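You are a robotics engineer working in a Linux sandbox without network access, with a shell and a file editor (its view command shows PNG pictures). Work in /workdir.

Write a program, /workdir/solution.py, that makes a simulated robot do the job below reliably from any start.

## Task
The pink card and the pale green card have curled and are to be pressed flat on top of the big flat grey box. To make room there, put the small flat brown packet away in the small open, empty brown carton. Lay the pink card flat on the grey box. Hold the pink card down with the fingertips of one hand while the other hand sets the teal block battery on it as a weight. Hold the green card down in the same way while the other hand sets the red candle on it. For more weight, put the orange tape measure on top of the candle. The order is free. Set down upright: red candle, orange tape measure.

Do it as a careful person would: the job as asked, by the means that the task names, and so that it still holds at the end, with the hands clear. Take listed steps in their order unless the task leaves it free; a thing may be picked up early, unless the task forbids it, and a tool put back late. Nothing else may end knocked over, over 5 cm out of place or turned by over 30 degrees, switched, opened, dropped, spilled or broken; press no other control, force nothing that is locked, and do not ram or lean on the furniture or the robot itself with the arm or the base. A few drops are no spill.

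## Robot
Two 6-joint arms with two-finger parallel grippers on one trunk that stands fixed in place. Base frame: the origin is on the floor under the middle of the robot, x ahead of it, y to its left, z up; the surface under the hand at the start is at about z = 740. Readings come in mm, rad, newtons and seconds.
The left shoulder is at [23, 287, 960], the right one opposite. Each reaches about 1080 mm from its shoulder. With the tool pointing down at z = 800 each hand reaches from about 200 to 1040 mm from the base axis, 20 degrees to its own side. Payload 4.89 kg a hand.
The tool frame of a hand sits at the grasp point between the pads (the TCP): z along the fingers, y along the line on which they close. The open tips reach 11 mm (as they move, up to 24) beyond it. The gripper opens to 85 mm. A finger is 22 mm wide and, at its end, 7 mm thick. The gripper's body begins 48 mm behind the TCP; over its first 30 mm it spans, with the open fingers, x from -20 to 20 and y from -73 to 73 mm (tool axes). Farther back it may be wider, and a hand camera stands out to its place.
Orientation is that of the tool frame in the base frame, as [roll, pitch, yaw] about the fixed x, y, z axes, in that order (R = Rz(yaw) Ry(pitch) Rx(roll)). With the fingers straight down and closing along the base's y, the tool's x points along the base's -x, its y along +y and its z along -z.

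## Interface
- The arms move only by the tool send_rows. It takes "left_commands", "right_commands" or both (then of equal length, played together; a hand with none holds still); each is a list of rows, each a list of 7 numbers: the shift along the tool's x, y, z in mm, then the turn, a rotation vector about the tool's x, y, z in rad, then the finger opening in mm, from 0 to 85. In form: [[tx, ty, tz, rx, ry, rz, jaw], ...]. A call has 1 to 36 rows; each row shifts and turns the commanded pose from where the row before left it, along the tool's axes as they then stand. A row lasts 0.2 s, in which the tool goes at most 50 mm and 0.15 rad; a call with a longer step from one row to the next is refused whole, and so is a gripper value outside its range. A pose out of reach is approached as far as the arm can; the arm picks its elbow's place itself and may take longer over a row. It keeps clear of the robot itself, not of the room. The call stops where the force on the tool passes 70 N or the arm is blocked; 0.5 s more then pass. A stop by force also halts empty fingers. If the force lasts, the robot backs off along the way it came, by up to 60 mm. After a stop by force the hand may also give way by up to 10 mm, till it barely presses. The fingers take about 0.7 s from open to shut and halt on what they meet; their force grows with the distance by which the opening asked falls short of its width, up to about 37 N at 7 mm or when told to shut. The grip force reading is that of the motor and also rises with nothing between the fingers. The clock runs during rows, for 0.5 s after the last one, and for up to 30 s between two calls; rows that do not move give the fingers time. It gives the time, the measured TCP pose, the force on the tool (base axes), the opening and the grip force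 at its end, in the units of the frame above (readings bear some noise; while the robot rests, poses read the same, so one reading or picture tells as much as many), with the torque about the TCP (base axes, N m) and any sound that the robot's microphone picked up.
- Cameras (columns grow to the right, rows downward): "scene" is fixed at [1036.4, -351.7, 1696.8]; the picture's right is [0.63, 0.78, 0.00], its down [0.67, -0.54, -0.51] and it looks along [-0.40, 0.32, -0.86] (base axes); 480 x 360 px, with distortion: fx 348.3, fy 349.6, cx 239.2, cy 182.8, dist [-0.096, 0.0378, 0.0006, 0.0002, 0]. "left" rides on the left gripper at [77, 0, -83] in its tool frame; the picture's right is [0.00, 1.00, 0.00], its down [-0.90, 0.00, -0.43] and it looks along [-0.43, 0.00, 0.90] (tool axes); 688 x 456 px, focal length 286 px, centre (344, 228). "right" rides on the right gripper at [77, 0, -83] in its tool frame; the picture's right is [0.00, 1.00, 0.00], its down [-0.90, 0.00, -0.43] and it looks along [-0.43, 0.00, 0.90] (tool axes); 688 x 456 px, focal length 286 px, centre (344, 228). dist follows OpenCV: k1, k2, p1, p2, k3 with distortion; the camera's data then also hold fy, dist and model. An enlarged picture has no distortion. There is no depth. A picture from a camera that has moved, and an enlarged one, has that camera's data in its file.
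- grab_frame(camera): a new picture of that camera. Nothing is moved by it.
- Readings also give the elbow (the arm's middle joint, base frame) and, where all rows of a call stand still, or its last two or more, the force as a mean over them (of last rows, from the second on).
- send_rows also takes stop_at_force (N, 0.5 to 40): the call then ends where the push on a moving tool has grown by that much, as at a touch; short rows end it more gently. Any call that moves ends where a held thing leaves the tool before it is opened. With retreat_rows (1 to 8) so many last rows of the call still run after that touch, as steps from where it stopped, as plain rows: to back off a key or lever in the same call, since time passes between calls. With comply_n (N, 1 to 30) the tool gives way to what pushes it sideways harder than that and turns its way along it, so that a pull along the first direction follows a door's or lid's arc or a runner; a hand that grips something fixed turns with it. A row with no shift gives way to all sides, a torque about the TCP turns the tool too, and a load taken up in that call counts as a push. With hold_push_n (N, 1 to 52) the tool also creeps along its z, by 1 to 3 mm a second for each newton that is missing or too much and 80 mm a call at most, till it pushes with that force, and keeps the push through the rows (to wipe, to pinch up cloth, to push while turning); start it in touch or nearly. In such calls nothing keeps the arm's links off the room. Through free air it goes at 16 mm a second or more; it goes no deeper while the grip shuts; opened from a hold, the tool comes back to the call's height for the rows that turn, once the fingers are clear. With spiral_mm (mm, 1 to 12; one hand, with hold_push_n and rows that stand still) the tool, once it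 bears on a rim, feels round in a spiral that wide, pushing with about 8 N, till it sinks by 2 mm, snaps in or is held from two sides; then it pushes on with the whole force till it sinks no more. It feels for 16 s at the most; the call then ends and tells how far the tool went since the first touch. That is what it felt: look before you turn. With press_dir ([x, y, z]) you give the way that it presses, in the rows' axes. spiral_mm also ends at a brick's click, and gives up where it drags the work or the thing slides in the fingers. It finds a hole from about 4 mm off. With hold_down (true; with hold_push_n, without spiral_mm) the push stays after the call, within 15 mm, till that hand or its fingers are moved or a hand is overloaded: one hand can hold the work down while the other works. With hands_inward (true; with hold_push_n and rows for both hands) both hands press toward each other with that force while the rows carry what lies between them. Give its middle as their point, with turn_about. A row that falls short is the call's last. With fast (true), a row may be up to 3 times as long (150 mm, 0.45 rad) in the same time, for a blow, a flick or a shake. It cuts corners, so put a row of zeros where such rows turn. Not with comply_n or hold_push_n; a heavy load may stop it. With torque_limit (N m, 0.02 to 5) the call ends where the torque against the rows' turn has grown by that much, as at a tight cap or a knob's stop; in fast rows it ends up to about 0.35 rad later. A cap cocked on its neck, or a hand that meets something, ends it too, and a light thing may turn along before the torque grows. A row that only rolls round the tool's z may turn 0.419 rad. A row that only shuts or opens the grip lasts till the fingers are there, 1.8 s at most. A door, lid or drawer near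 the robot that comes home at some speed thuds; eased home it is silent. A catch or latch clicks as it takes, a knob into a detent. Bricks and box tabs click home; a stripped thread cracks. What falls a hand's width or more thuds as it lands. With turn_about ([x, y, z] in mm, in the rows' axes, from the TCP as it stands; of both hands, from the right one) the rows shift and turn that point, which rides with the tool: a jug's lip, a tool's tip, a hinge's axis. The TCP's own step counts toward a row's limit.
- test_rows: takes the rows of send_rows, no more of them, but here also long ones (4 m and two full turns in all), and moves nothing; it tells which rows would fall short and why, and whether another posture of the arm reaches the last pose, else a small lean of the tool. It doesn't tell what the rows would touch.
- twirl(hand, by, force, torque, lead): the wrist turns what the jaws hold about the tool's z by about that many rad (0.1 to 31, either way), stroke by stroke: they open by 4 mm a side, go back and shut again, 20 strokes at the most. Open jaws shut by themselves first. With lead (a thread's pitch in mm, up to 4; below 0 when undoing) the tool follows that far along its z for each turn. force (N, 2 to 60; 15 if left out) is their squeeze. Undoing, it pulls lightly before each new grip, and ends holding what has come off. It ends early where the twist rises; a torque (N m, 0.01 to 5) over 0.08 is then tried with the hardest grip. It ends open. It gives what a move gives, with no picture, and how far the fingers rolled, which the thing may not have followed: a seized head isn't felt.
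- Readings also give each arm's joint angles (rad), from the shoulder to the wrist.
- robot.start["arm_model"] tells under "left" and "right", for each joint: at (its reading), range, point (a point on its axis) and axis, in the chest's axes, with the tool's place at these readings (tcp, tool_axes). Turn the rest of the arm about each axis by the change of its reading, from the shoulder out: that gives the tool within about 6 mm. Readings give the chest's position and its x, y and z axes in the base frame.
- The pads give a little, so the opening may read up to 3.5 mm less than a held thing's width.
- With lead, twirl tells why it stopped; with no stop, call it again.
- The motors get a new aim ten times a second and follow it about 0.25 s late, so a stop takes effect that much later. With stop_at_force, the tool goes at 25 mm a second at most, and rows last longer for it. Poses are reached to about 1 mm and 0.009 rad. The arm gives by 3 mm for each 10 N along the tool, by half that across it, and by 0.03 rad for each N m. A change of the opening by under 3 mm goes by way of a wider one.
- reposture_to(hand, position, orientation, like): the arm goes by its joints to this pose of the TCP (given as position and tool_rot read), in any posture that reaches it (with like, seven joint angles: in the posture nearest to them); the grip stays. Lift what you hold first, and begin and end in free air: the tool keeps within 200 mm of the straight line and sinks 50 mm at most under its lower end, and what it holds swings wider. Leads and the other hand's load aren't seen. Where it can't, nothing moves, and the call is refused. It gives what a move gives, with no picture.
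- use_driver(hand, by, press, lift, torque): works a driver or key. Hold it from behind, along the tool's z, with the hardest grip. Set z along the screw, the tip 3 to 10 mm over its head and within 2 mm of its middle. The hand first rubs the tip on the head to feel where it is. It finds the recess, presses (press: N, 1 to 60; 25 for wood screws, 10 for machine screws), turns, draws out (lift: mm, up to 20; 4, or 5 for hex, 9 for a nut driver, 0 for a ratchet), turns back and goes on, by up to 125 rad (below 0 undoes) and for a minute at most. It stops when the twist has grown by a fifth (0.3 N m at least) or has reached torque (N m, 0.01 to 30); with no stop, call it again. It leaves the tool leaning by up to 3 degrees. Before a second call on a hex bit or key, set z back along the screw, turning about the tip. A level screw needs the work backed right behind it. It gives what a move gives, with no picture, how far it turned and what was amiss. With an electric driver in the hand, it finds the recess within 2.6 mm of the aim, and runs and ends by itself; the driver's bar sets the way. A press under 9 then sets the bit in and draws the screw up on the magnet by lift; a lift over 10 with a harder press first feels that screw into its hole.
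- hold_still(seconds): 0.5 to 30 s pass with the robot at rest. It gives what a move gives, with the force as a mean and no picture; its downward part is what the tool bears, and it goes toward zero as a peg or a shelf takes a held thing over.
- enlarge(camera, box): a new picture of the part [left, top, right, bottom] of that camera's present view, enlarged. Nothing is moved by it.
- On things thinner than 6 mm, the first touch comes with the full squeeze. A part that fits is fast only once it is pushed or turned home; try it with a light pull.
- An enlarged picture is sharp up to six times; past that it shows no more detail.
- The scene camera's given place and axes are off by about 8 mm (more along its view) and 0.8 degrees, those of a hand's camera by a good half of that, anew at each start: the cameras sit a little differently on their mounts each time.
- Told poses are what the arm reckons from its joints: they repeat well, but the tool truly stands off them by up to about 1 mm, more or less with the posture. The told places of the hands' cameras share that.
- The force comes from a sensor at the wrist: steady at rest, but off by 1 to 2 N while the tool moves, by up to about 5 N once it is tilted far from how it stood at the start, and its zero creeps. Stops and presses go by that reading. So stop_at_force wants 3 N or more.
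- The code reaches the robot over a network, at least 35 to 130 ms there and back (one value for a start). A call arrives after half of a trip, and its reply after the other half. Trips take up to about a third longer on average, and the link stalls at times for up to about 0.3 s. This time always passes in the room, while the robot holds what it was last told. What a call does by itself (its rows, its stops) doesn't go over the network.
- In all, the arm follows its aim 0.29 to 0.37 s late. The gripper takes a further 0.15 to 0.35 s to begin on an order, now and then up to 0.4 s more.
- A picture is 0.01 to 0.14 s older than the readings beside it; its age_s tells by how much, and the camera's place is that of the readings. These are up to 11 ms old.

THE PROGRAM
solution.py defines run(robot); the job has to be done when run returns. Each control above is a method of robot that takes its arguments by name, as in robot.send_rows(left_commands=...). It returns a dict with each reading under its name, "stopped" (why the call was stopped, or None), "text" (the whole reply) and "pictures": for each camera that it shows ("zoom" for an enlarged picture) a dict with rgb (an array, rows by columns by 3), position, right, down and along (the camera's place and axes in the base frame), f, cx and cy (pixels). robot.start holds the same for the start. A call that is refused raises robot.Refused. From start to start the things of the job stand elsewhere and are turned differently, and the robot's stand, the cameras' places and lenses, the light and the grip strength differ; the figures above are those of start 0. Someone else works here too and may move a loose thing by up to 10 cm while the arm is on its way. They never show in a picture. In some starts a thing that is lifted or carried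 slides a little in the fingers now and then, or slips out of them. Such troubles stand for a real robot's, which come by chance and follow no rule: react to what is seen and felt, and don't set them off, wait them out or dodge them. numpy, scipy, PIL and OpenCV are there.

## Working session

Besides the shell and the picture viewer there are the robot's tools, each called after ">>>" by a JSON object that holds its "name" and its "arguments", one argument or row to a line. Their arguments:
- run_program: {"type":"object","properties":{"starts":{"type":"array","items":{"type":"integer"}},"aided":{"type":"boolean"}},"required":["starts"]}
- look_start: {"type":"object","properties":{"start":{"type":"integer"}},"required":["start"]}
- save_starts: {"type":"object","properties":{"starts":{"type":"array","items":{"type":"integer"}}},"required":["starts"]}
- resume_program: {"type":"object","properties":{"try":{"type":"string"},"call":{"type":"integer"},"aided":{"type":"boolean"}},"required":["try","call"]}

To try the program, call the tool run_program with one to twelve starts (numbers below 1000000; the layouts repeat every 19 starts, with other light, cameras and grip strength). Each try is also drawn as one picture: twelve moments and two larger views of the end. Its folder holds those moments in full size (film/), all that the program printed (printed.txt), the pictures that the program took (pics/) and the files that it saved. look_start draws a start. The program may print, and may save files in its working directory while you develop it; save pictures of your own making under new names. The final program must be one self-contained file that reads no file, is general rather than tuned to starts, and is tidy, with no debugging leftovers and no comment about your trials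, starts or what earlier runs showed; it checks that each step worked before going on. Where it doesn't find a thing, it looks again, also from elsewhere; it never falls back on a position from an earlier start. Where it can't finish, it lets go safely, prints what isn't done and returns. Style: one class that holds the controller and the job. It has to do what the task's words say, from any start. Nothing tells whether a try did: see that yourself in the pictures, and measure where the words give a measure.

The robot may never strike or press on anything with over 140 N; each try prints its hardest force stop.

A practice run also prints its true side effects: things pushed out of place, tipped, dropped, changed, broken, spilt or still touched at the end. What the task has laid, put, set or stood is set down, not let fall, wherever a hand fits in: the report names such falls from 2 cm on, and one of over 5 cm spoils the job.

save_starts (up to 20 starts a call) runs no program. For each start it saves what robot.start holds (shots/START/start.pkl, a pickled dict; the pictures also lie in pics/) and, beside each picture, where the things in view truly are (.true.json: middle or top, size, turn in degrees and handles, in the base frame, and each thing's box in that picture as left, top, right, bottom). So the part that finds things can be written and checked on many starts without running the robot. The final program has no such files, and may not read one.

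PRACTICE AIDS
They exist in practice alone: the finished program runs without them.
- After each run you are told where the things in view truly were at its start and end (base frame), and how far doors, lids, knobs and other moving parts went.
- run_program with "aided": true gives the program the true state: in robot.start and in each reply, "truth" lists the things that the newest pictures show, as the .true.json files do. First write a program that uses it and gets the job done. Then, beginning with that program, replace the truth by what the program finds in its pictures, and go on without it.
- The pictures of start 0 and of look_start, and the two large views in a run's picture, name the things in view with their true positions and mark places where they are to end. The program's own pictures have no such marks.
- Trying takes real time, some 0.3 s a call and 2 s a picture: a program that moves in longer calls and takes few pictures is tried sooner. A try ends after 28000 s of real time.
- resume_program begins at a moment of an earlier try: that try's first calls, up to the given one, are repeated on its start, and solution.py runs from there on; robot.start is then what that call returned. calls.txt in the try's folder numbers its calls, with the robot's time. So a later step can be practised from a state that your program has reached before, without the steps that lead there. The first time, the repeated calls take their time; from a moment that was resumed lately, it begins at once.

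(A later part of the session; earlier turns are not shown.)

```bash
cd /workdir; sed -n 520,1000p dev/core.py
```

```text
        q = self.sample(hand, way, 20.0 if self.held[hand] else 40.0)[1:]
        stopped = self.send({hand: self.links(hand, q)[-1]})
        if stopped or np.abs(self.joints(hand) - q[-1]).max() > 0.15:
            self.snag(hand, stopped or "it took another posture")

    # ---------------------------------------------------------------- pictures

    def snap(self, hand):
        """A picture of a hand's camera, with its pose and the pixels that the robot leaves free."""
        return self.as_view(hand, self.robot.grab_frame(camera=hand)["pictures"][hand])

    def as_view(self, hand, picture):
        told = np.eye(4)
        told[:3] = np.stack([picture[key] for key in ("right", "down", "along", "position")], 1)
        lens = np.array([[picture["f"], 0, picture["cx"] - 0.5], [0, picture["f"], picture["cy"] - 0.5], [0, 0, 1]])
        view = dict(hand=hand, rgb=picture["rgb"], told=told, pose=told @ self.mount[hand], lens=lens, blobs={})
        hidden = np.zeros(view["rgb"].shape[:2], np.uint8)
        for balls, own in ((self.balls(hand)[FINGERS:], True), (self.balls(OTHER[hand]), False)):
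            pixels, depths = self.project(view, balls[:, :3])
            for pixel, depth, radius in zip(pixels, depths, balls[:, 3]):
                if depth > radius:
                    cv2.circle(hidden, pixel.astype(int).tolist(), int(lens[0, 0] * (1.1 * radius + 3) / depth), 1, -1)
            if own:
                hidden = np.maximum.accumulate(hidden, axis=0)
                hidden[-32:] = 1
        view["free"] = 1 - hidden
        view["inner"] = cv2.erode(view["free"], np.ones((7, 7)), borderType=cv2.BORDER_CONSTANT, borderValue=0)
        return view

    @staticmethod
    def project(view, points):
        """Pixels and depths of points."""
        seen = (points - view["pose"][:3, 3]) @ view["pose"][:3, :3] @ view["lens"].T
        return seen[..., :2] / np.maximum(seen[..., 2:], 1), seen[..., 2]

    @staticmethod
    def ground(view, pixel, height):
        """Where the ray of a pixel meets a height."""
        ray = view["pose"][:3, :3] @ inv(view["lens"]) @ np.r_[pixel, 1]
        return view["pose"][:3, 3] + ray * (height - view["pose"][2, 3]) / min(ray[2], -1e-3)

    def balance(self, hand, views):
        """Takes what is nearly grey in a camera's pictures as its white."""
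        pixels = np.vstack([view["rgb"][::6, ::6].reshape(-1, 3) for view in views]).astype(float)
        top = pixels.max(1)
        grey = pixels[(np.ptp(pixels, axis=1) < 0.28 * top) & (top > 70) & (top < 245)]
        self.white[hand] = np.median(grey / grey.mean(1, keepdims=True), 0) * np.median(grey)

    def coloured(self, view, colour):
        """The free pixels within ranges of hue, saturation and brightness."""
        if "hsv" not in view:
            rgb = cv2.GaussianBlur((view["rgb"] / self.white[view["hand"]]).astype(np.float32), (0, 0), 1.0)
            view["hsv"] = cv2.cvtColor(rgb, cv2.COLOR_RGB2HSV)
            view["hsv"][..., 0] = (view["hsv"][..., 0] + 90) % 360 - 90
        low, high = np.array(colour, float).T
        return cv2.inRange(view["hsv"], low, high) & view["free"]

    def blobs(self, view, name):
        """Outlines of the patches that have a thing's colour."""
        if name not in view["blobs"]:
            mask = cv2.morphologyEx(self.coloured(view, THINGS[name]["colour"]), cv2.MORPH_OPEN, np.ones((3, 3)))
            mask = cv2.morphologyEx(mask, cv2.MORPH_CLOSE, np.ones((5, 5)))
            outlines = cv2.findContours(mask, cv2.RETR_EXTERNAL, cv2.CHAIN_APPROX_NONE)[0]
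            view["blobs"][name] = [outline[:, 0] for outline in outlines if cv2.contourArea(outline) > 30]
        return view["blobs"][name]

    @staticmethod
    def outside(pixels, shape):
        """How far pixels lie outside the convex hull of a shape's points (negative inside)."""
        hull = shape[cv2.convexHull(shape.astype(np.float32), returnPoints=False)[:, 0]].astype(float)
        edges = np.roll(hull, -1, 0) - hull
        normals = edges[:, ::-1] * (1, -1) / (norm(edges, axis=1)[:, None] + 1e-9)
        return (pixels @ normals.T - (hull * normals).sum(1)).max(1)

    # ---------------------------------------------------------------- finding things

    def sightings(self, name, views, pose, slack):
        """For each view that shows the thing about there: the view, its patch and points on its own edge."""
        found = []
        for view in views:
            shape, depth = self.project(view, place(pose, corners(name)))
            if depth.min() < 30:
                continue
            reach = slack * view["lens"][0, 0] / depth.mean()
            parts = [blob for blob in self.blobs(view, name) if np.mean(self.outside(blob, shape) < reach) > 0.7]
            if parts:
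                patch = np.vstack(parts)
                edge = patch[(self.outside(patch, patch) > -1.5) & (view["inner"][patch[:, 1], patch[:, 0]] > 0)]
                if len(edge) > 15:
                    found.append((view, patch, edge[np.linspace(0, len(edge) - 1, 48).astype(int)]))
        return found

    def overlap(self, name, pose, view, patch):
        """How well a patch and the thing's outline agree (0 to 1), and how much of the outline is in sight."""
        shape = cv2.convexHull(self.project(view, place(pose, corners(name)))[0].round().astype(np.int32))
        model, seen = (cv2.fillConvexPoly(np.zeros_like(view["free"]), hull, 1) & view["free"]
                       for hull in (shape, cv2.convexHull(patch)))
        area = cv2.countNonZero(model)
        return cv2.countNonZero(model & seen) / max(cv2.countNonZero(model | seen), 1), area / (cv2.contourArea(shape) + 1)

    def fit(self, name, views, pose, spread, axes=np.eye(3), slack=25.0):
        """Fits a thing's outline to its patches, shifting and turning it by about spread along the axes.

        Returns the pose and the agreement in each view that shows enough of it.
        """
        spread, points = np.array(spread, float), corners(name)
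        frame = shift(*pose[:3, 3])
        frame[:3, :3] = axes
        free, rest = spread > 0, inv(frame) @ pose

        def moved(x):
            six = np.zeros(6)
            six[free] = x * spread[free]
            return frame @ screw(six) @ rest

        def misfit(x, seen):
            shape, errors = place(moved(x), points), [0.7 * x]
            for view, _, edge in seen:
                pixels, depth = self.project(view, shape)
                errors.append((self.outside(edge, pixels) + 0.5) * np.sqrt(300 * max(depth.mean(), 30)) / view["lens"][0, 0])
            return np.concatenate(errors)

        x, seen = np.zeros(free.sum()), []
        for loss, reach in (("soft_l1", slack), ("cauchy", 10.0)):
            seen = self.sightings(name, views, moved(x), reach)
            if seen:
                x = least_squares(misfit, x, loss=loss, f_scale=1.5, args=(seen,), ftol=1e-3, max_nfev=25).x
        scores = [self.overlap(name, moved(x), view, patch) for view, patch, _ in seen]
        return moved(x), [agreement for agreement, share in scores if share > 0.45]

    def on_box(self, point, margin=0.0):
        return bool((np.abs(place(inv(self.box), [point])[0, :2]) < BOX[:2] / 2 - margin).all())

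    @staticmethod
    def rests(name):
        """The ways a thing may rest: its axes, the height of its middle, and whether it is on the box."""
        levels = [TABLE, BOX_TOP]
        if name == "tape measure":
            levels.append(BOX_TOP + THINGS["candle"]["size"][2] + 1)
        ways = [(np.eye(4), level + THINGS[name]["size"][2] / 2, level > TABLE) for level in levels]
        if name == "pink card":
            ways.append((turn(1, 1e-3), BOX_TOP + 20, False))
        return ways

    @staticmethod
    def freedom(name, pose):
        """How far a fit may shift and turn a thing: only a card that lies askew may leave its level."""
        if name == "pink card" and pose[2, 2] < 1 - 1e-9:
            return 30, 30, 25, 0.2, 0.2, 0.8
        return 30, 30, 0, 0, 0, 0 if name == "candle" else 0.8

    def locate(self, name, views, near=None):
        """Finds a thing in the views by colour and shape and notes its pose; tells whether it did."""
        size = np.array(THINGS[name]["size"], float)
        largest = size.prod() / size.min()
        guesses = []
        for axes, height, boxed in self.rests(name):
            spots = []
            for view in views:
                for blob in self.blobs(view, name):
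                    hull = cv2.convexHull(blob)
                    spot = self.ground(view, (blob.min(0) + blob.max(0)) / 2, height)
                    area = cv2.contourArea(hull) * (self.project(view, spot)[1] / view["lens"][0, 0]) ** 2
                    within = norm(spot[:2] - (self.centre if near is None else near[:2])) < (900 if near is None else 250)
                    borne = self.box is None or self.on_box(spot) == boxed
                    if within and borne and 0.25 < area / largest < 2.6:
                        spots.append(spot)
            spots = np.reshape(spots, (-1, 3))
            for _ in range(2):
                if len(spots):
                    close = norm(spots[:, None] - spots, axis=-1) < 28
                    group = close[close.sum(1).argmax()]
                    guesses.append((group.sum(), shift(*np.median(spots[group], 0)), axes))
                    spots = spots[~group]
        most = max([count for count, _, _ in guesses], default=0)
        best = (0.0, None)
        for count, spot, axes in guesses:
            if count < 0.4 * most:
                continue
            chosen = sorted((seen[0] for seen in self.sightings(name, views, spot @ axes, 45.0)),
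                            key=lambda view: norm(view["pose"][:3, 3] - spot[:3, 3]))[:8]
            spread = self.freedom(name, axes)
            for yaw in (0, np.pi / 3, -np.pi / 3)[:3 if spread[5] else 1]:
                pose, scores = self.fit(name, chosen, spot @ turn(2, yaw) @ axes, spread, slack=45.0)
                merit = sum(max(score - 0.65, 0) for score in scores) * (0.9 if spread[2] else 1)
                if merit > best[0] and len(scores) >= min(len(views) // 4, 2):
                    best = (merit, pose)
        if best[1] is not None:
            self.at[name] = best[1]
        return best[1] is not None

    def track(self, name, views):
        """Corrects a thing's pose from new views, or finds it nearby; tells whether it was seen."""
        pose, scores = self.fit(name, views, self.at[name], self.freedom(name, self.at[name]))
        if max(scores, default=0) > 0.8:
            self.at[name] = pose
            return True
        return self.locate(name, views, near=self.at[name][:3, 3])

    def overhead(self, view, image, xs, ys, height):
        """An image of a view laid on a level grid, and the weight that it deserves there."""
        pixels, depth = self.project(view, np.stack(np.broadcast_arrays(xs[:, None], ys, height), -1))
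        u, v = np.moveaxis(pixels.astype(np.float32), -1, 0)
        weight = cv2.remap(view["inner"], u, v, cv2.INTER_NEAREST) * (depth > 50) / np.maximum(depth, 50) ** 2
        return cv2.remap(image, u, v, cv2.INTER_LINEAR), weight

    def rectangle(self, views, size, height, middle, reach, yaws):
        """The level rectangle near a point whose sides lie best on edges in the views: its pose and score."""
        cell, (long, across) = 2.0, np.round(np.asarray(size[:2]) / 4).astype(int)
        span = int((reach + norm(size[:2]) / 2) / cell) + 2
        steps = np.arange(-span, span + 1) * cell
        edges, total = 0.0, 1e-12
        for view in views:
            light = np.log(view["rgb"].astype(np.float32).mean(2) + 12)
            image, weight = self.overhead(view, light, middle[0] + steps, middle[1] + steps, height)
            gx, gy = np.gradient(cv2.GaussianBlur(image, (0, 0), 0.8))
            edges = edges + np.stack([gx * gx, gx * gy, gy * gy], -1) * (weight / (gx * gx + gy * gy + 9e-4))[..., None]
            total = total + weight[..., None]
        edges, best = (edges / total).astype(np.float32), (-1.0, None)
        inside = np.hypot(steps[:, None], steps) <= reach
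        for yaw in yaws:
            c, s = np.cos(yaw), np.sin(yaw)
            level = cv2.warpAffine(edges, cv2.getRotationMatrix2D((span, span), -np.degrees(yaw), 1), edges.shape[:2])
            ends = cv2.blur(level @ np.float32([c * c, 2 * c * s, s * s]), (2 * across + 1, 1))
            sides = cv2.blur(level @ np.float32([s * s, -2 * c * s, c * c]), (1, 2 * long + 1))
            score = sum(np.sqrt(np.roll(ends, k * long, 0).clip(0)) + np.sqrt(np.roll(sides, k * across, 1).clip(0))
                        for k in (-1, 1)) * inside / 4
            i, j = np.unravel_index(score.argmax(), score.shape)
            if score[i, j] > best[0]:
                best = (score[i, j], shift(*middle[:2], height) @ turn(2, yaw) @ shift(steps[i], steps[j]))
        return best[1], best[0]

    def find_carton(self, views):
        """The carton's rim: round a dark brown patch that stays put at the rim's height from every side."""
        xs, ys = np.arange(250, 1100, 10.0), np.arange(-1000, 1000, 10.0)
        laid = [self.overhead(view, self.coloured(view, CARTON_INSIDE), xs, ys, CARTON_RIM) for view in views]
        brown = sum(mask * weight for mask, weight in laid) / (sum(weight for _, weight in laid) + 1e-5)
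        peak, rims = cv2.blur(brown, (7, 7)) - cv2.blur(brown, (31, 31)), []
        for _ in range(3):
            i, j = np.unravel_index(peak.argmax(), peak.shape)
            rims.append(self.rectangle(views, CARTON - WALL, CARTON_RIM, (xs[i], ys[j]), 90, deg(np.arange(0, 180, 3))))
            peak[np.hypot(xs[:, None] - xs[i], ys - ys[j]) < 150] = -1
        return max(rims, key=lambda rim: rim[1])

    # ---------------------------------------------------------------- mapping the table

    def calibrate(self, views):
        """Finds how each camera really sits on its hand, from features that several views share."""
        sift, features, pairs = cv2.SIFT_create(900, contrastThreshold=0.015), [], []
        for view in views:
            points, marks = sift.detectAndCompute(cv2.cvtColor(view["rgb"], cv2.COLOR_RGB2GRAY), view["inner"])
            rays = np.array([(p.pt[0] - 0.25, p.pt[1] - 0.25, 1) for p in points]) @ inv(view["lens"]).T
            features.append((rays / norm(rays, axis=1)[:, None], marks))
        told = np.array([view["told"] for view in views])
        for i, j in product(range(len(views)), repeat=2):
            if i < j and 50 < norm(told[i, :3, 3] - told[j, :3, 3]) < 480:
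                pairs += [(i, j, *features[i][0][a.queryIdx], *features[j][0][a.trainIdx])
                          for a, b in cv2.BFMatcher().knnMatch(features[i][1], features[j][1], k=2)
                          if a.distance < 0.7 * b.distance]
        pairs, spread = np.array(pairs), np.array([4, 4, 4, 0.007, 0.007, 0.007])

        def mounts(x):
            return {hand: screw(six * spread) for hand, six in zip(SIDE, x.reshape(2, 6))}

        def misfit(x, pairs):
            mount = mounts(x)
            first, second = (told @ np.array([mount[view["hand"]] for view in views]))[pairs[:, :2].T.astype(int)]
            a, b = (first[:, :3, :3] @ pairs[:, 2:5, None])[..., 0], (second[:, :3, :3] @ pairs[:, 5:, None])[..., 0]
            across_a, across_b = (np.cross(first[:, :3, 3] - second[:, :3, 3], ray) for ray in (a, b))
            return views[0]["lens"][0, 0] * (across_a * b).sum(1) / np.sqrt((across_a ** 2 + across_b ** 2).sum(1))

        x = np.zeros(12)
        for limit in (5.0, 1.5):
            good = pairs[np.abs(misfit(x, pairs)) < limit]
            x = least_squares(lambda x: np.r_[misfit(x, good), 1.5 * x], x, loss="soft_l1", f_scale=0.5).x
        self.mount = mounts(x)
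        for view in views:
            view["pose"] = view["told"] @ self.mount[view["hand"]]

    @staticmethod
    def depth_points(view, neighbours):
        """Points in space for the pixels of a view that its neighbours match at one depth only."""
        def small(image):
            return cv2.resize(image, None, fx=0.5, fy=0.5, interpolation=cv2.INTER_AREA)

        def mean(image):
            return cv2.blur(image, (5, 5))

        lens = np.array([[0.5, 0, -0.25], [0, 0.5, -0.25], [0, 0, 1]]) @ view["lens"]
        (image, usable), *rest = [(np.sqrt(small(v["rgb"].astype(np.float32).mean(2)) + 4), small(v["inner"]))
                                  for v in [view] + neighbours]
        average = mean(image)
        variance = mean(image * image) - average ** 2 + 0.01
        nearness = np.linspace(1 / 1500, 1 / 150, 110)
        match, count = np.zeros((2, len(nearness)) + image.shape, np.float32)
        for neighbour, (other, valid) in zip(neighbours, rest):
            between = inv(neighbour["pose"]) @ view["pose"]
            for k, near in enumerate(nearness):
                plane = lens @ (between[:3, :3] + np.outer(between[:3, 3], (0, 0, near))) @ inv(lens)
                warped, seen = (cv2.warpPerspective(source, plane, image.shape[::-1], flags=kind | cv2.WARP_INVERSE_MAP)
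                                for source, kind in ((other, cv2.INTER_LINEAR), (valid, cv2.INTER_NEAREST)))
                level = mean(warped)
                alike = 2 * (mean(warped * image) - level * average) / (mean(warped * warped) - level ** 2 + variance)
                match[k] += seen * np.maximum(alike, 0)
                count[k] += seen
        match /= np.maximum(count, 2)
        v, u = np.nonzero((match[1:-1].max(0) > 0.6) & (usable > 0))
        curves = match[:, v, u]
        k = curves[1:-1].argmax(0) + 1
        before, best, after = (curves[k + d, np.arange(len(k))] for d in (-1, 0, 1))
        sure = best - (curves * (np.abs(np.arange(len(nearness))[:, None] - k) > 3)).max(0) > 0.06
        between = np.clip((after - before) / np.maximum(2 * (2 * best - before - after), 1e-6), -0.5, 0.5)
        near = nearness[k] + between * (nearness[1] - nearness[0])
        return place(view["pose"], np.c_[u, v, np.ones(len(u))] @ inv(lens).T / near[:, None])[sure]

    def point_cloud(self, views):
        """Points above the table on which at least three views agree."""
        clouds = []
        for view in views:
            same = [v for v in views if v is not view and v["hand"] == view["hand"]]
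            same.sort(key=lambda v: norm(v["pose"][:3, 3] - view["pose"][:3, 3]))
            points = self.depth_points(view, same[:4])
            cells = (points - MAP_ORIGIN) / MAP_CELL
            clouds.append(points[((cells > (1, 1, 5)) & (cells < np.subtract(MAP_SHAPE, (1, 1, 8)))).all(1)])
        points = np.vstack(clouds)
        points = points[sum(cKDTree(cloud).query(points, distance_upper_bound=8)[0] < 8 for cloud in clouds) >= 3]
        return points[cKDTree(points).query(points, k=[12], distance_upper_bound=15)[0][:, 0] < 15]

    def carton_walls(self, points):
        """The carton's walls in its own frame, and each open flap as a plate from the rim to the edge seen over it."""
        local, walls = place(inv(self.carton), points), []
        for quarter in range(4):
            long, across = CARTON[:2] if quarter % 2 == 0 else CARTON[1::-1]
            rim = turn(2, quarter * np.pi / 2) @ shift(0, (across - WALL) / 2)
            walls.append((rim @ shift(z=-CARTON[2] / 2), (long, WALL, CARTON[2])))
            x, y, z = place(inv(rim), local).T
            over = (np.abs(x) < long / 2 - 25) & (np.abs(y - 15) < 30) & (z > 40) & (z < 130)
            if over.sum() > long:
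                out, up = np.median(y[over]), np.median(z[over]) + 5
                walls.append((rim @ shift(0, out / 2, up / 2) @ turn(0, -np.arctan2(out, up)), (long, 8, np.hypot(out, up))))
        return walls

    def build_map(self, points):
        """Keeps the box and the carton as shapes, and all that is no thing of the job as a distance field."""
        self.walls = self.carton_walls(points)
        known = [(self.box @ shift(z=-BOX[2] / 2 - 10), BOX, 24), (self.box, (*BOX[:2] - 30, 50), 18),
                 (self.carton @ shift(z=-CARTON[2] / 2), CARTON, 24)]
        known += [(self.carton @ pose, size, 20) for pose, size in self.walls]
        known += [(pose, THINGS[name]["size"], 24) for name, pose in self.at.items() if name != "pink card"]
        if "pink card" in self.at:
            known.append((self.at["pink card"] @ shift(self.raised_end() * 75), (30, 120, 160), 16))
        for pose, size, margin in known:
            points = points[box_distance(points, pose, size) > margin]
        cells = np.round((points - MAP_ORIGIN) / MAP_CELL).astype(int)
        count = np.zeros(MAP_SHAPE)
        np.add.at(count, tuple(cells.T), 1)
        low = np.arange(MAP_SHAPE[2]) * MAP_CELL < 135
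        count[low & (27 * ndimage.uniform_filter(count, 3) < 55)] = 0
        cluster = ndimage.label(count, np.ones((3, 3, 3)))[0]
        weight = np.bincount(cluster.ravel(), count.ravel())
        cells = np.argwhere(weight[cluster] >= np.where(low, 200, 45))
        heights = np.full(MAP_SHAPE[:2], -1)
        np.maximum.at(heights, (cells[:, 0], cells[:, 1]), cells[:, 2])
        tall = ndimage.grey_dilation(np.where(heights * MAP_CELL > 280, heights, -1), 3)
        for bridge in ((19, 1), (1, 19)):
            heights = np.maximum(heights, ndimage.grey_erosion(ndimage.grey_closing(tall, bridge), 3))
        self.clutter = MAP_CELL * ndimage.distance_transform_edt(np.arange(MAP_SHAPE[2]) > heights[..., None])

    def move_both(self, goals):
        """Takes both arms at once to postures high over the table."""
        count = max(len(self.sample(hand, [self.joints(hand), q], 42.0)) for hand, q in goals.items()) + 1
        stopped = self.send({hand: self.links(hand, np.linspace(self.joints(hand), q, count)[1:])[-1]
                             for hand, q in goals.items()})
        if stopped:
            raise RuntimeError(f"the arms were stopped while looking round ({stopped})")

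    def look_round(self):
        """Takes overlapping pictures of the whole work area from above."""
        views, aside = [], 60 * np.sin(self.rounds * np.array([2.0, 4.5]))
        self.rounds += 1
        for x, y, z, tilt, yaw in SURVEY:
            goals = {}
            for hand, side in SIDE.items():
                home = np.array([300, side * SHOULDER[1], z])
                spot = np.r_[(x, side * y) + aside + (self.centre - (435, 0)) * (0.6, 0.7), z]
                spots = home + np.linspace(1, 0, 30)[:, None] * (spot - home)
                q = self.solve(hand, shift(*spots.T) @ pointing(side * deg(yaw), deg(tilt)))
                goals[hand] = q[np.argmax(q[:, 2] > 0.45)]
            if self.clutter is not None and not views:
                for hand, q in goals.items():
                    self.travel(hand, q)
            self.move_both(goals)
            views += self.glance()
        return views

    def get_bearings(self):
        """Raises the hands and takes the middle of the work area from a first look."""
        self.move_both({hand: self.solve(hand, shift(z=1250 - self.tool(hand)[2, 3]) @ self.tool(hand))
                        for hand in SIDE})
        views = self.glance()
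        for view in views:
            self.balance(view["hand"], [view])
        self.centre = np.array([450.0, np.mean([self.tool(hand)[1, 3] for hand in SIDE])])
        if self.locate("pink card", views):
            self.centre = self.at["pink card"][:2, 3] + (0, 100)

    def survey(self):
        """Calibrates the cameras, finds everything and maps the clutter."""
        if self.clutter is None:
            self.get_bearings()
        self.understand(self.look_round())

    def understand(self, views):
        for hand in SIDE:
            self.balance(hand, [view for view in views if view["hand"] == hand])
        self.calibrate(views)
        self.at, self.box = {}, None
        on_top = [name for name in ("green card", "packet") if self.locate(name, views)]
        near, reach = (self.at[on_top[0]][:2, 3], 170) if on_top else (self.centre + (250, 0), 350)
        self.box, box_score = self.rectangle(views, BOX, BOX_TOP, near, reach, deg(np.arange(0, 180, 1.5)))
        self.at = {}
        for name in THINGS:
            if name != "packet" or name not in self.done:
                self.locate(name, views)
        self.front = min([pose[0, 3] for pose in (self.box, *self.at.values())]) - 20
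        self.carton, carton_score = self.find_carton(views)
        self.build_map(self.point_cloud(views))
        if min(box_score, carton_score) < 0.35:
            raise RuntimeError("the box or the carton cannot be made out")

    # ---------------------------------------------------------------- looking again

    def glance(self):
        return [self.snap(hand) for hand in SIDE]

    def watch(self, point, hand=None, busy=None, unlike=(), distance=230.0):
        """Aims a free hand's camera at a point, from another side than the views in unlike; returns the hand.

        With busy, the postures that the other arm is about to take, that arm is left alone.
        """
        yaw, tilt, far = combinations(deg(np.arange(0, 360, 30)), deg([-45, -25, 0, 25, 45]), [1.0, 1.5])
        poses = shift(*point) @ pointing(yaw, tilt) @ shift(-50, 0, -CAMERA[2] - far * distance)
        rays = place(poses, [CAMERA])[:, 0] - point
        sight = np.full((len(rays), 5, 4), 15.0)
        sight[..., :3] = point + np.linspace(0.3, 0.9, 5)[:, None] * rays[:, None]
        rays /= norm(rays, axis=1)[:, None]
        penalty = far - rays[:, 2] + 2.0 * (np.min(self.room(sight), (0, 2)) < 0)
        for view in unlike:
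            earlier = view["pose"][:3, 3] - point
            penalty += 2 * np.exp(-norm(rays - earlier / norm(earlier), axis=1) / 0.4)
        others = None
        if busy is not None:
            others = np.vstack([*bulky(self.balls(OTHER[hand], np.asarray(busy))), self.body(OTHER[hand])])
            penalty += 2.0 * (ball_distance(sight, others).min(1) < 0)
        options = [(*option, eye) for eye in ([hand] if hand else SIDE) if not self.held[eye]
                   for option in self.rate(eye, poses[None], 85.0, penalty, others=others, spare=20.0)[:3]]
        for _, _, q, eye in sorted(options, key=COST):
            if busy is None or self.route(eye, q[0], search=False) is not None:
                self.jaw[eye] = 85.0
                self.travel(eye, q[0], alone=busy is not None)
                return eye
        return None

    def find(self, name):
        """Looks where a thing was last seen, then from other sides and farther off, then everywhere.

        Returns the views that it was found in.
        """
        views = []
        for distance in (230.0, 330.0, 400.0) if name in self.at else ():
            hand = self.watch(self.at[name][:3, 3], unlike=views, distance=distance)
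            views += [self.snap(hand)] if hand else self.glance()
            if self.track(name, views):
                return views
        if not any(self.held.values()):
            views = self.look_round()
            if self.locate(name, views):
                return views
            self.at.pop(name, None)
        raise RuntimeError(f"the {name} cannot be found")
```

```bash
cd /workdir; sed -n 1000,1460p dev/core.py
```

```text
    def confirm(self, *names):
        """Corrects the poses of things from where the cameras stand, or else looks for them."""
        views = self.glance()
        for name in names:
            if name not in self.at or not self.track(name, views):
                self.find(name)

    def settle(self, look):
        """Looks, and looks again for as long as something is seen to move; returns how far things have moved."""
        def layout():
            return np.array([pose[:2, 3] for pose in (self.box, self.carton, *self.at.values())])

        first = latest = layout()
        for _ in range(8):
            look()
            earlier, latest = latest, layout()
            if norm(latest - earlier, axis=1).max() < 5:
                break
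            self.reading.update(self.robot.hold_still(seconds=0.6))
        return norm(latest - first, axis=1).max()

    def refit(self, pose, size, views):
        """The rim of the carton or the top of the box, measured anew; it has jumped only if that is plain."""
        yaw, middle = np.arctan2(pose[1, 0], pose[0, 0]), pose[:3, 3]
        near, fits = self.rectangle(views, size, middle[2], middle, 8, yaw + deg(np.arange(-3, 4)))
        far, best = self.rectangle(views, size, middle[2], middle, 110, yaw + deg(np.arange(-30, 31, 2)))
        if best > max(fits + 0.12, 0.55):
            return far
        return near if fits > 0.55 else pose

    def check_grasp(self, hand, views):
        """Corrects where the held thing sits between the fingers, if it has plainly slid or swung."""
        (name, grasp), tool, best = self.held[hand], self.tool(hand), 0.8
        for slide, swing in ((0.1, 0), (10, 0), (10, 0.15)):
            pose, scores = self.fit(name, views, tool @ inv(grasp), (slide, 0, slide, 0, swing, 0), tool[:3, :3])
            if scores and np.mean(scores) > best + 0.04:
                best, self.held[hand] = np.mean(scores), (name, inv(pose) @ tool)

    # ---------------------------------------------------------------- choosing grips and landings

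    def raised_end(self):
        """Which way along the pink card its higher end lies."""
        return 1.0 if self.at["pink card"][2, 0] > 0 else -1.0

    def grips(self, name):
        """Ways to grip a thing: tool poses in its frame, the widths gripped, and costs."""
        size = np.array(THINGS[name]["size"], float)
        if name == "pink card":
            raised = self.raised_end()
            corner, slant, roll = combinations([-1, 1], deg(np.arange(0, 81, 5)), [-1, 1])
            tips = shift(raised * (size[0] / 2 - 12), corner * (size[1] / 2 - 11), 1.5)
            axes = pointing(np.pi / 2 * (1 + raised) + raised * corner * slant, deg(91)) @ turn(2, roll * np.pi / 2)
            return tips @ axes @ shift(z=-fingertip(0)), np.zeros(len(roll)), 0.3 * np.abs(slant - 0.5)
        tilts = [-50, -40, -30, 30, 35, 40, 50] if name == "packet" else np.arange(-60, 61, 7.5)
        yaws = np.arange(0, 360, {"candle": 10, "packet": 180}.get(name, 90))
        yaw, tilt, higher = combinations(deg(yaws), deg(tilts), [4, 14, 22] if size[2] > 30 else [0])
        across = (np.abs(np.cos(yaw)) > 0.5) | (name == "candle")
        width, depth = np.where(across, size[1], size[0]), min(size[2] / 2, 12)
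        height = np.maximum(3 + depth * np.cos(tilt) + FINGER_HALF_WIDTH * np.abs(np.sin(tilt)) - size[2] / 2, higher)
        along = -30 * np.sign(tilt) * np.cos(yaw) * (name == "packet")
        poses = shift(along, 0, height) @ pointing(yaw, tilt) @ shift(z=depth - fingertip(width))
        return poses, width, 0.5 * np.abs(tilt) + 0.5 * ~across + (higher / 22) ** 2 / 2

    def opening(self, width):
        """How wide the fingers stand as they come to a thing or leave it."""
        return min(width + 25.0 / self.daring, 85.0) if width else 25.0

    def pick_ways(self, name):
        """For each grip, the tool's poses before the thing, on it, and with it lifted."""
        grip = self.at[name] @ self.grips(name)[0]
        return np.array([grip @ shift(z=-way_in(name)), grip, shift(z=55.0) @ grip])

    def choose_pick(self, name, plan_put):
        """The hand, grip and postures that serve best both for picking a thing up and for putting it down."""
        grasps, widths, penalty = self.grips(name)
        ways, options = self.pick_ways(name), []
        for hand, width in product(SIDE, np.unique(widths)):
            rated = self.rate(hand, ways, self.opening(width), np.where(widths == width, penalty, np.inf),
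                              things=self.without(name), touch=not width)
            options += [(*option, hand) for option in rated]
        best, puts = (np.inf, None), {}
        for cost, option, q, hand in sorted(options, key=COST):
            if cost + min(puts.values(), default=0) / 2 > best[0] - 0.3 and best[1]:
                break
            key = (hand, q[0, 4] > 0, widths[option], *inv(grasps[option])[:3, 2:].round(2).ravel())
            if key not in puts:
                puts[key] = plan_put(hand, grasps[option], widths[option], q[-1])[0]
            if cost + puts[key] < best[0]:
                best = (cost + puts[key], (hand, option, q))
        return best[1]

    @staticmethod
    def put_ways(targets, grasp, lift, way_out):
        """For each target pose of a thing, the tool's poses over it, on the way down, at it and drawn back."""
        down = targets @ grasp
        return np.array([shift(z=lift) @ down, shift(z=lift / 2) @ down, down, down @ shift(z=-way_out)])

    def carton_ways(self, grasp):
        """The packet is too long to lie across the carton and the hand too wide for the other way: it leans."""
        yaw, slope, lean, along = combinations(deg([-90, 90]), deg([48, 53, 58]), deg(np.arange(-24, 25, 8)), [-24, 0, 24])
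        targets = shift(along) @ turn(1, lean) @ turn(2, yaw) @ shift(2) @ turn(1, slope) @ turn(2, np.pi * (grasp[0, 3] > 0))
        lowest = place(targets, corners("packet"))[..., 2].min(1)
        targets = self.carton @ shift(z=WALL - CARTON[2] - lowest) @ targets
        return self.put_ways(targets, grasp, 125.0, 90.0), 2 * np.abs(slope - deg(53)) + np.abs(lean) + np.abs(along) / 200

    def card_ways(self, grasp):
        """For each free place on the box: over it, far edge down, the near edge let down, and drawn back."""
        x, y, yaw, pitch = combinations(np.arange(-90, 91, 30), np.arange(-60, 61, 30), deg(np.arange(0, 360, 15)), deg([25, 33]))
        local = shift(x, y, 0.5) @ turn(2, yaw)
        size = np.array(THINGS["pink card"]["size"])
        outline = place(local, np.c_[np.transpose(combinations(*[np.linspace(-0.5, 0.5, 5)] * 2)) * size[:2], np.zeros(25)])
        margin = (BOX[:2] / 2 - np.abs(outline[..., :2])).min((1, 2))
        for name, pose in self.without("pink card").items():
            margin = np.minimum(margin, box_distance(place(self.box, outline), pose, THINGS[name]["size"]).min(1))
        flat = self.box @ local @ grasp
        penalty = np.exp(-margin / 15) + 2 * (pitch - pitch.min()) + (self.box @ local)[:, 0, 3] / 600
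        best = np.argsort(np.where(margin > 10, penalty, np.inf).reshape(35, -1), axis=0)[2:]
        np.put_along_axis(penalty.reshape(35, -1), best, np.inf, 0)
        up, reach = np.sign(grasp[2, 1]), place(inv(grasp), corners("pink card"))[:, 2].max()
        tilted = flat @ shift(z=reach) @ turn(0, up * pitch) @ shift(z=-reach)
        lowest = place(tilted @ inv(grasp), corners("pink card"))[..., 2].min(1)
        tilted = shift(z=BOX_TOP + 1.5 - lowest) @ tilted
        tips = flat @ shift(z=fingertip(0))
        tips[:, 2, 3] = BOX_TOP + 8
        steep = turn(0, up * deg(50)) @ shift(0, up * 10, -fingertip(20))
        clear = tips @ shift(z=-32) @ steep
        ways = np.array([shift(z=45.0) @ tilted, tilted, tips @ steep, clear, shift(z=60.0) @ clear])
        return ways, np.where(margin > 10, penalty, np.inf)

    def stack_ways(self, name, grasp, base, along=0.0):
        """Ways to stand a thing upright on another, turned any way, this far along it from its middle."""
        high = THINGS[name]["size"][2]
        spot = self.at[base] @ shift(along, 0, (THINGS[base]["size"][2] + high) / 2)
        return self.put_ways(spot @ turn(2, deg(np.arange(0, 360, 15))), grasp, 45.0, way_in(name)), 0.0

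    def press_ways(self, card, end):
        """Ways to set the shut fingertips on one end of a card: over it, and just short of it."""
        yaw, tilt, across = combinations(deg(np.arange(0, 360, 10)), deg([-60, -50, -40, -30, 30, 40]), [-24, 0, 24])
        spot = self.at[card] @ shift(end * (THINGS[card]["size"][0] / 2 - 16), across, 0.5)
        touch = spot @ pointing(yaw, tilt) @ shift(-FINGER_HALF_WIDTH * np.sign(tilt), 0, -fingertip(0))
        return np.array([shift(z=50.0) @ touch, shift(z=6.0) @ touch]), 0.3 * np.abs(tilt) + np.abs(across) / 60

    def plan_put(self, name, ways, hand, grasp, width, after=None, others=None):
        """The best of the ways to put a thing down: its cost, option and postures."""
        poses, penalty = ways(grasp)
        gap = self.opening(width) if width else 20.0
        rated = self.rate(hand, poses, gap, penalty, after, things=self.without(name), others=others)
        return rated[0] if rated else (np.inf, None, None)

    def plan_weighting(self, name, hand, grasp, width, after=None):
        """The best way for one hand to hold a card down and the other to set a weight on it.

        Returns the cost, the end that is held, the holding hand's option and postures, and the other's postures.
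        """
        card, best = BASES[name], (np.inf,)
        for end in (-1, 1):
            poses, _ = self.stack_ways(name, grasp, card, -12.0 * end)
            puts = self.rate(hand, poses, self.opening(width), 0.0, after, things=self.without(name))
            if not puts:
                continue
            presses, penalty = self.press_ways(card, end)
            holds = self.rate(OTHER[hand], presses, 0.0, penalty, things={**self.at, name: poses[2, 0] @ inv(grasp)})
            if not holds:
                continue
            holding = bulky(self.balls(OTHER[hand], np.array([q[-1] for _, _, q in holds[:250]]), 0.0))[:, SHOULDER_END:-PADS]
            for cost, _, q in puts[:10]:
                working = bulky(self.balls(hand, q[[0, 2, 3]], self.opening(width)))[:, SHOULDER_END:-PADS].reshape(-1, 4)
                apart = ball_distance(holding, working).min(1)
                total = np.where(apart > 22, cost + np.array([hold[0] for hold in holds[:250]]) + 2 * np.exp((12 - apart) / 14), np.inf)
                if total.min() < best[0]:
                    best = (total.min(), end, *holds[total.argmin()][1:], q)
        return best

    # ---------------------------------------------------------------- handling things

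    def approach(self, choose, ways, look, alone=False):
        """Goes to where the best way begins and looks, till what is seen no longer shifts that way much.

        Less room is accepted only where no roomy way exists. Returns the hand, the option and its corrected poses.
        """
        for _ in range(4):
            for self.daring in DARING:
                choice = choose()
                if choice:
                    break
            else:
                raise RuntimeError("there is no clear way to do the next step")
            hand, option, q = choice
            self.travel(hand, q[0], then=q, alone=alone)
            moved = self.settle(partial(look, hand, q))
            poses = ways()[:, option]
            off = inv(self.tool(hand)) @ poses[0]
            if moved < 10 and norm(off[:3, 3]) < 16 and np.trace(off[:3, :3]) > 2.95:
                self.reach(hand, poses[0], 10.0)
                return hand, option, poses
        raise RuntimeError("things do not stay where they were seen")

    def take(self, name, plan_put, look=None):
        """Picks a thing up, unless it is in a hand already; returns that hand."""
        for hand, load in self.held.items():
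            if load and load[0] == name:
                return hand

        def choose():
            choice = self.choose_pick(name, plan_put)
            if choice:
                self.jaw[choice[0]] = self.opening(self.grips(name)[1][choice[1]])
            return choice

        if name not in self.at:
            self.find(name)
        hand, option, (before, grip, lifted) = self.approach(
            choose, lambda: self.pick_ways(name), look or (lambda *_: self.confirm(name)))
        width = self.grips(name)[1][option]
        stopped = self.line(hand, grip, 5.0, stop_at_force=7) or self.set_jaw(hand, width - 15)
        if stopped or not self.gripping(hand) or not -6 < self.gap(hand) - width < 9:
            self.snags[hand].append(self.joints(hand))
            self.set_jaw(hand, self.opening(width))
            self.line(hand, before)
            raise RuntimeError(f"the {name} was not gripped ({stopped or 'the fingers closed on something else'})")
        self.done.discard(name)
        self.origin[name] = self.at.pop(name)
        self.held[hand] = (name, inv(self.origin[name]) @ self.tool(hand))
        self.reach(hand, lifted, 12.0)
        return hand

    def touch_down(self, hand, goal, early=12.0, late=8.0):
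        """Lowers the tool till it feels a surface about where the goal is; returns how high above it, or None."""
        stopped = self.line(hand, shift(z=early) @ goal, 5.0, stop_at_force=6)
        stopped = stopped or self.line(hand, shift(z=-late) @ goal, 1.5, stop_at_force=4)
        return self.tool(hand)[2, 3] - goal[2, 3] if stopped else None

    def release(self, hand, opening):
        name, grasp = self.held[hand]
        self.at[name], self.held[hand] = self.tool(hand) @ inv(grasp), None
        self.set_jaw(hand, opening)

    def set_down(self, hand, poses):
        """Lowers the held thing till it stands, lets go and draws back."""
        over, _, down, back = poses
        name = self.held[hand][0]
        height = self.touch_down(hand, down)
        if height is None or height > 22:
            self.line(hand, over)
            raise RuntimeError(f"the {name} met {'nothing' if height is None else 'something'} on its way down")
        self.release(hand, self.opening(self.gap(hand)))
        self.at[name] = down @ inv(self.tool(hand)) @ self.at[name]
        self.reach(hand, shift(z=max(height, 0)) @ back, 12.0)

    def carry(self, hand, ways, look, others=None):
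        """Brings the held thing over the best place for it; returns the poses that lead on from there."""
        name = self.held[hand][0]

        def choose():
            width = self.gap(hand) if self.jaw[hand] else 0.0
            cost, option, q = self.plan_put(name, ways, hand, self.held[hand][1], width, others=others)
            return (hand, option, q) if cost < np.inf else None

        return self.approach(choose, lambda: ways(self.held[hand][1])[0], look, alone=others is not None)[2]

    def hold_down(self, hand, touch):
        """Presses the fingertips on what lies under them and keeps that push."""
        height = self.touch_down(hand, touch, early=8.0)
        if height is None or abs(height) > 7:
            raise RuntimeError("the fingertips did not come down on the card")
        self.send({hand: np.array([self.tool(hand)] * 6)}, hold_push_n=7, hold_down=True,
                  press_dir=(-self.tool(hand)[2, :3]).tolist())

    def put_back(self, hand):
        """Sets the held thing down where it came from or, failing that, on whatever lies under it."""
        def ways(grasp):
            return self.put_ways(self.origin[name][None], grasp, 55.0, way_in(name)), 0.0

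        name = self.held[hand][0]
        self.attempt(lambda: self.set_down(hand, self.carry(hand, ways, lambda *_: None)))
        if self.held[hand]:
            start = self.tool(hand)
            self.line(hand, shift(z=TABLE - start[2, 3]) @ start, 5.0, stop_at_force=5)
            self.release(hand, 85.0)
            self.line(hand, shift(z=100.0) @ self.tool(hand))

    # ---------------------------------------------------------------- the job

    def stow_packet(self):
        """Leans the packet in the carton, and sees that the carton stands round it."""
        def look(hand, _):
            self.carton = self.refit(self.carton, CARTON - WALL, [self.snap(hand)])

        hand = self.take("packet", partial(self.plan_put, "packet", self.carton_ways))
        self.set_down(hand, self.carry(hand, self.carton_ways, look))
        look(hand, None)
        if box_distance(self.at["packet"][:3, 3], self.carton @ shift(z=-CARTON[2] / 2), CARTON) > -15:
            raise RuntimeError("the packet is not in the carton")
        del self.at["packet"]

    def lay_card(self):
        """Pinches the pink card by its raised end and lets it down on the box, far edge first."""
        name, views = "pink card", []

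        def study():
            views[:] = self.find(name)[-3:]
            hand = self.watch(self.at[name][:3, 3], unlike=views, distance=200.0)
            views.extend([self.snap(hand)] if hand else [])
            self.track(name, views)

        def look_at_card(hand, q):
            known = self.at[name]
            self.watch(known[:3, 3], OTHER[hand], busy=q, unlike=views)
            views.append(self.snap(OTHER[hand]))
            if self.track(name, views[-1:]) and norm(self.at[name][:2, 3] - known[:2, 3]) < 10:
                self.track(name, views)
            elif not self.track(name, views) or norm(self.at[name][:2, 3] - known[:2, 3]) > 5:
                study()

        def look_at_box(hand, q):
            self.watch(self.box[:3, 3], OTHER[hand], busy=q, distance=280.0)
            seen = [self.snap(OTHER[hand])]
            self.box = self.refit(self.box, BOX, seen)
            self.check_grasp(hand, seen)
            if "green card" in self.at:
                self.track("green card", seen)

        if name in self.at or not any(self.held.values()):
            study()
        hand = self.take(name, partial(self.plan_put, name, self.card_ways), look_at_card)
        _, tilted, lowered, clear, away = self.carry(hand, self.card_ways, look_at_box)
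        self.line(hand, tilted, 4.0, stop_at_force=4)
        self.release(hand, 20.0)
        for pose in (lowered, clear):
            self.line(hand, pose, 4.0, stop_at_force=6)
        self.at[name] = shift(*self.at[name][:2, 3], BOX_TOP + 0.5) @ turn(2, np.arctan2(*self.at[name][1::-1, 0]))
        self.reach(hand, away)
        self.find(name)

    def weight_card(self, name):
        """One hand holds a card down at one end while the other sets a weight on it."""
        card, plan = BASES[name], []

        def choose():
            plan[:] = self.plan_weighting(name, hand, self.held[hand][1], self.gap(hand))
            self.jaw[holder] = 0.0
            return (holder, *plan[2:4]) if plan[0] < np.inf else None

        def look(*_):
            self.check_grasp(hand, [self.snap(hand)])

        if card not in self.at:
            self.find(card)
        hand = self.take(name, partial(self.plan_weighting, name))
        holder = OTHER[hand]
        _, _, (over, near) = self.approach(choose, lambda: self.press_ways(card, plan[1])[0],
                                           lambda *_: self.confirm(card))
        pressed = self.at[card]
        try:
            self.hold_down(holder, shift(z=-6.0) @ near)
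            self.set_down(hand, self.carry(hand, lambda grasp: self.stack_ways(name, grasp, card, -12.0 * plan[1]),
                                           look, self.body(holder)))
        finally:
            self.line(holder, shift(z=15.0) @ near, 8.0)
        self.confirm(name, card)
        if norm(self.at[card][:2, 3] - pressed[:2, 3]) > 15:
            raise RuntimeError(f"the {card} was not under the fingertips")

    def top_candle(self):
        """Stands the tape measure on the candle, while the other hand's camera looks on."""
        name = "tape measure"

        def ways(grasp):
            return self.stack_ways(name, grasp, "candle")

        def look(hand, q):
            self.watch(self.at["candle"][:3, 3] + (0, 0, 50), OTHER[hand], busy=q)
            views = self.glance()
            self.check_grasp(hand, views)
            if not self.track("candle", views):
                self.find("candle")
            if not self.in_place("candle"):
                raise RuntimeError("the candle no longer stands on the green card")

        hand = self.take(name, partial(self.plan_put, name, ways))
        self.set_down(hand, self.carry(hand, ways, look))
        self.confirm(name)

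    def in_place(self, name):
        """Whether a thing was brought to its place in the way asked and was last seen there."""
        if name not in self.done or name not in self.at:
            return name == "packet" and name in self.done
        pose, base = self.at[name], BASES.get(name)
        if base is None:
            outline = place(pose, corners(name))
            return np.abs(outline[:, 2] - BOX_TOP).max() < 5 and all(self.on_box(point, -15) for point in outline)
        if not self.in_place(base):
            return False
        offset, under = place(inv(self.at[base]), [pose[:3, 3]])[0], np.array(THINGS[base]["size"]) / 2
        return (pose[2, 2] > 0.95 and abs(offset[2] - under[2] - THINGS[name]["size"][2] / 2) < 6
                and (np.abs(offset[:2]) < under[:2] - 14).all())

    def inspect(self):
        """Draws the hands back and looks at everything on the box."""
        for hand in SIDE:
            self.make_way(hand)
        self.watch(self.box[:3, 3], distance=300.0)
        self.confirm(*[name for name in self.at if self.in_place(name)])

    def attempt(self, step):
        """Runs a step; tells whether it came to its end."""
        try:
            step()
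        except (RuntimeError, self.robot.Refused) as trouble:
            print(trouble)
            return False
        return True

    def let_go(self, keep=None):
        """Puts back whatever the hands hold, but for one thing."""
        for hand, load in self.held.items():
            if load and load[0] != keep:
                self.put_back(hand)

    def work_on(self, name, step, tries):
        """One try at a step. Each failure makes the next try start from farther back."""
        self.let_go(keep=name if tries < 2 else None)
        if tries == 3:
            self.survey()
        elif tries and name in self.at:
            self.find(name)
        step()
        self.done.add(name)

    def do_job(self):
        steps = {"packet": self.stow_packet, "pink card": self.lay_card, "battery": partial(self.weight_card, "battery"),
                 "candle": partial(self.weight_card, "candle"), "tape measure": self.top_candle}
        tries, inspected = dict.fromkeys(steps, 0), False
        surveyed = any(self.attempt(self.survey) for _ in range(3))
        while surveyed:
            due = [name for name in steps if not self.in_place(name) and tries[name] < TRIES
                   and (BASES.get(name) not in steps or self.in_place(BASES[name]))]
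            if due:
                self.attempt(partial(self.work_on, due[0], steps[due[0]], tries[due[0]]))
                tries[due[0]] += 1
            elif inspected:
                break
            else:
                self.attempt(self.let_go)
                self.attempt(self.inspect)
            inspected = not due
        for hand in SIDE if surveyed else ():
            self.attempt(partial(self.make_way, hand))
        missing = [name for name in steps if not self.in_place(name)]
        print("Not in place: " + ", ".join(missing) if missing else "The job is done.")


def run(robot):
    CardPresser(robot).do_job()
```

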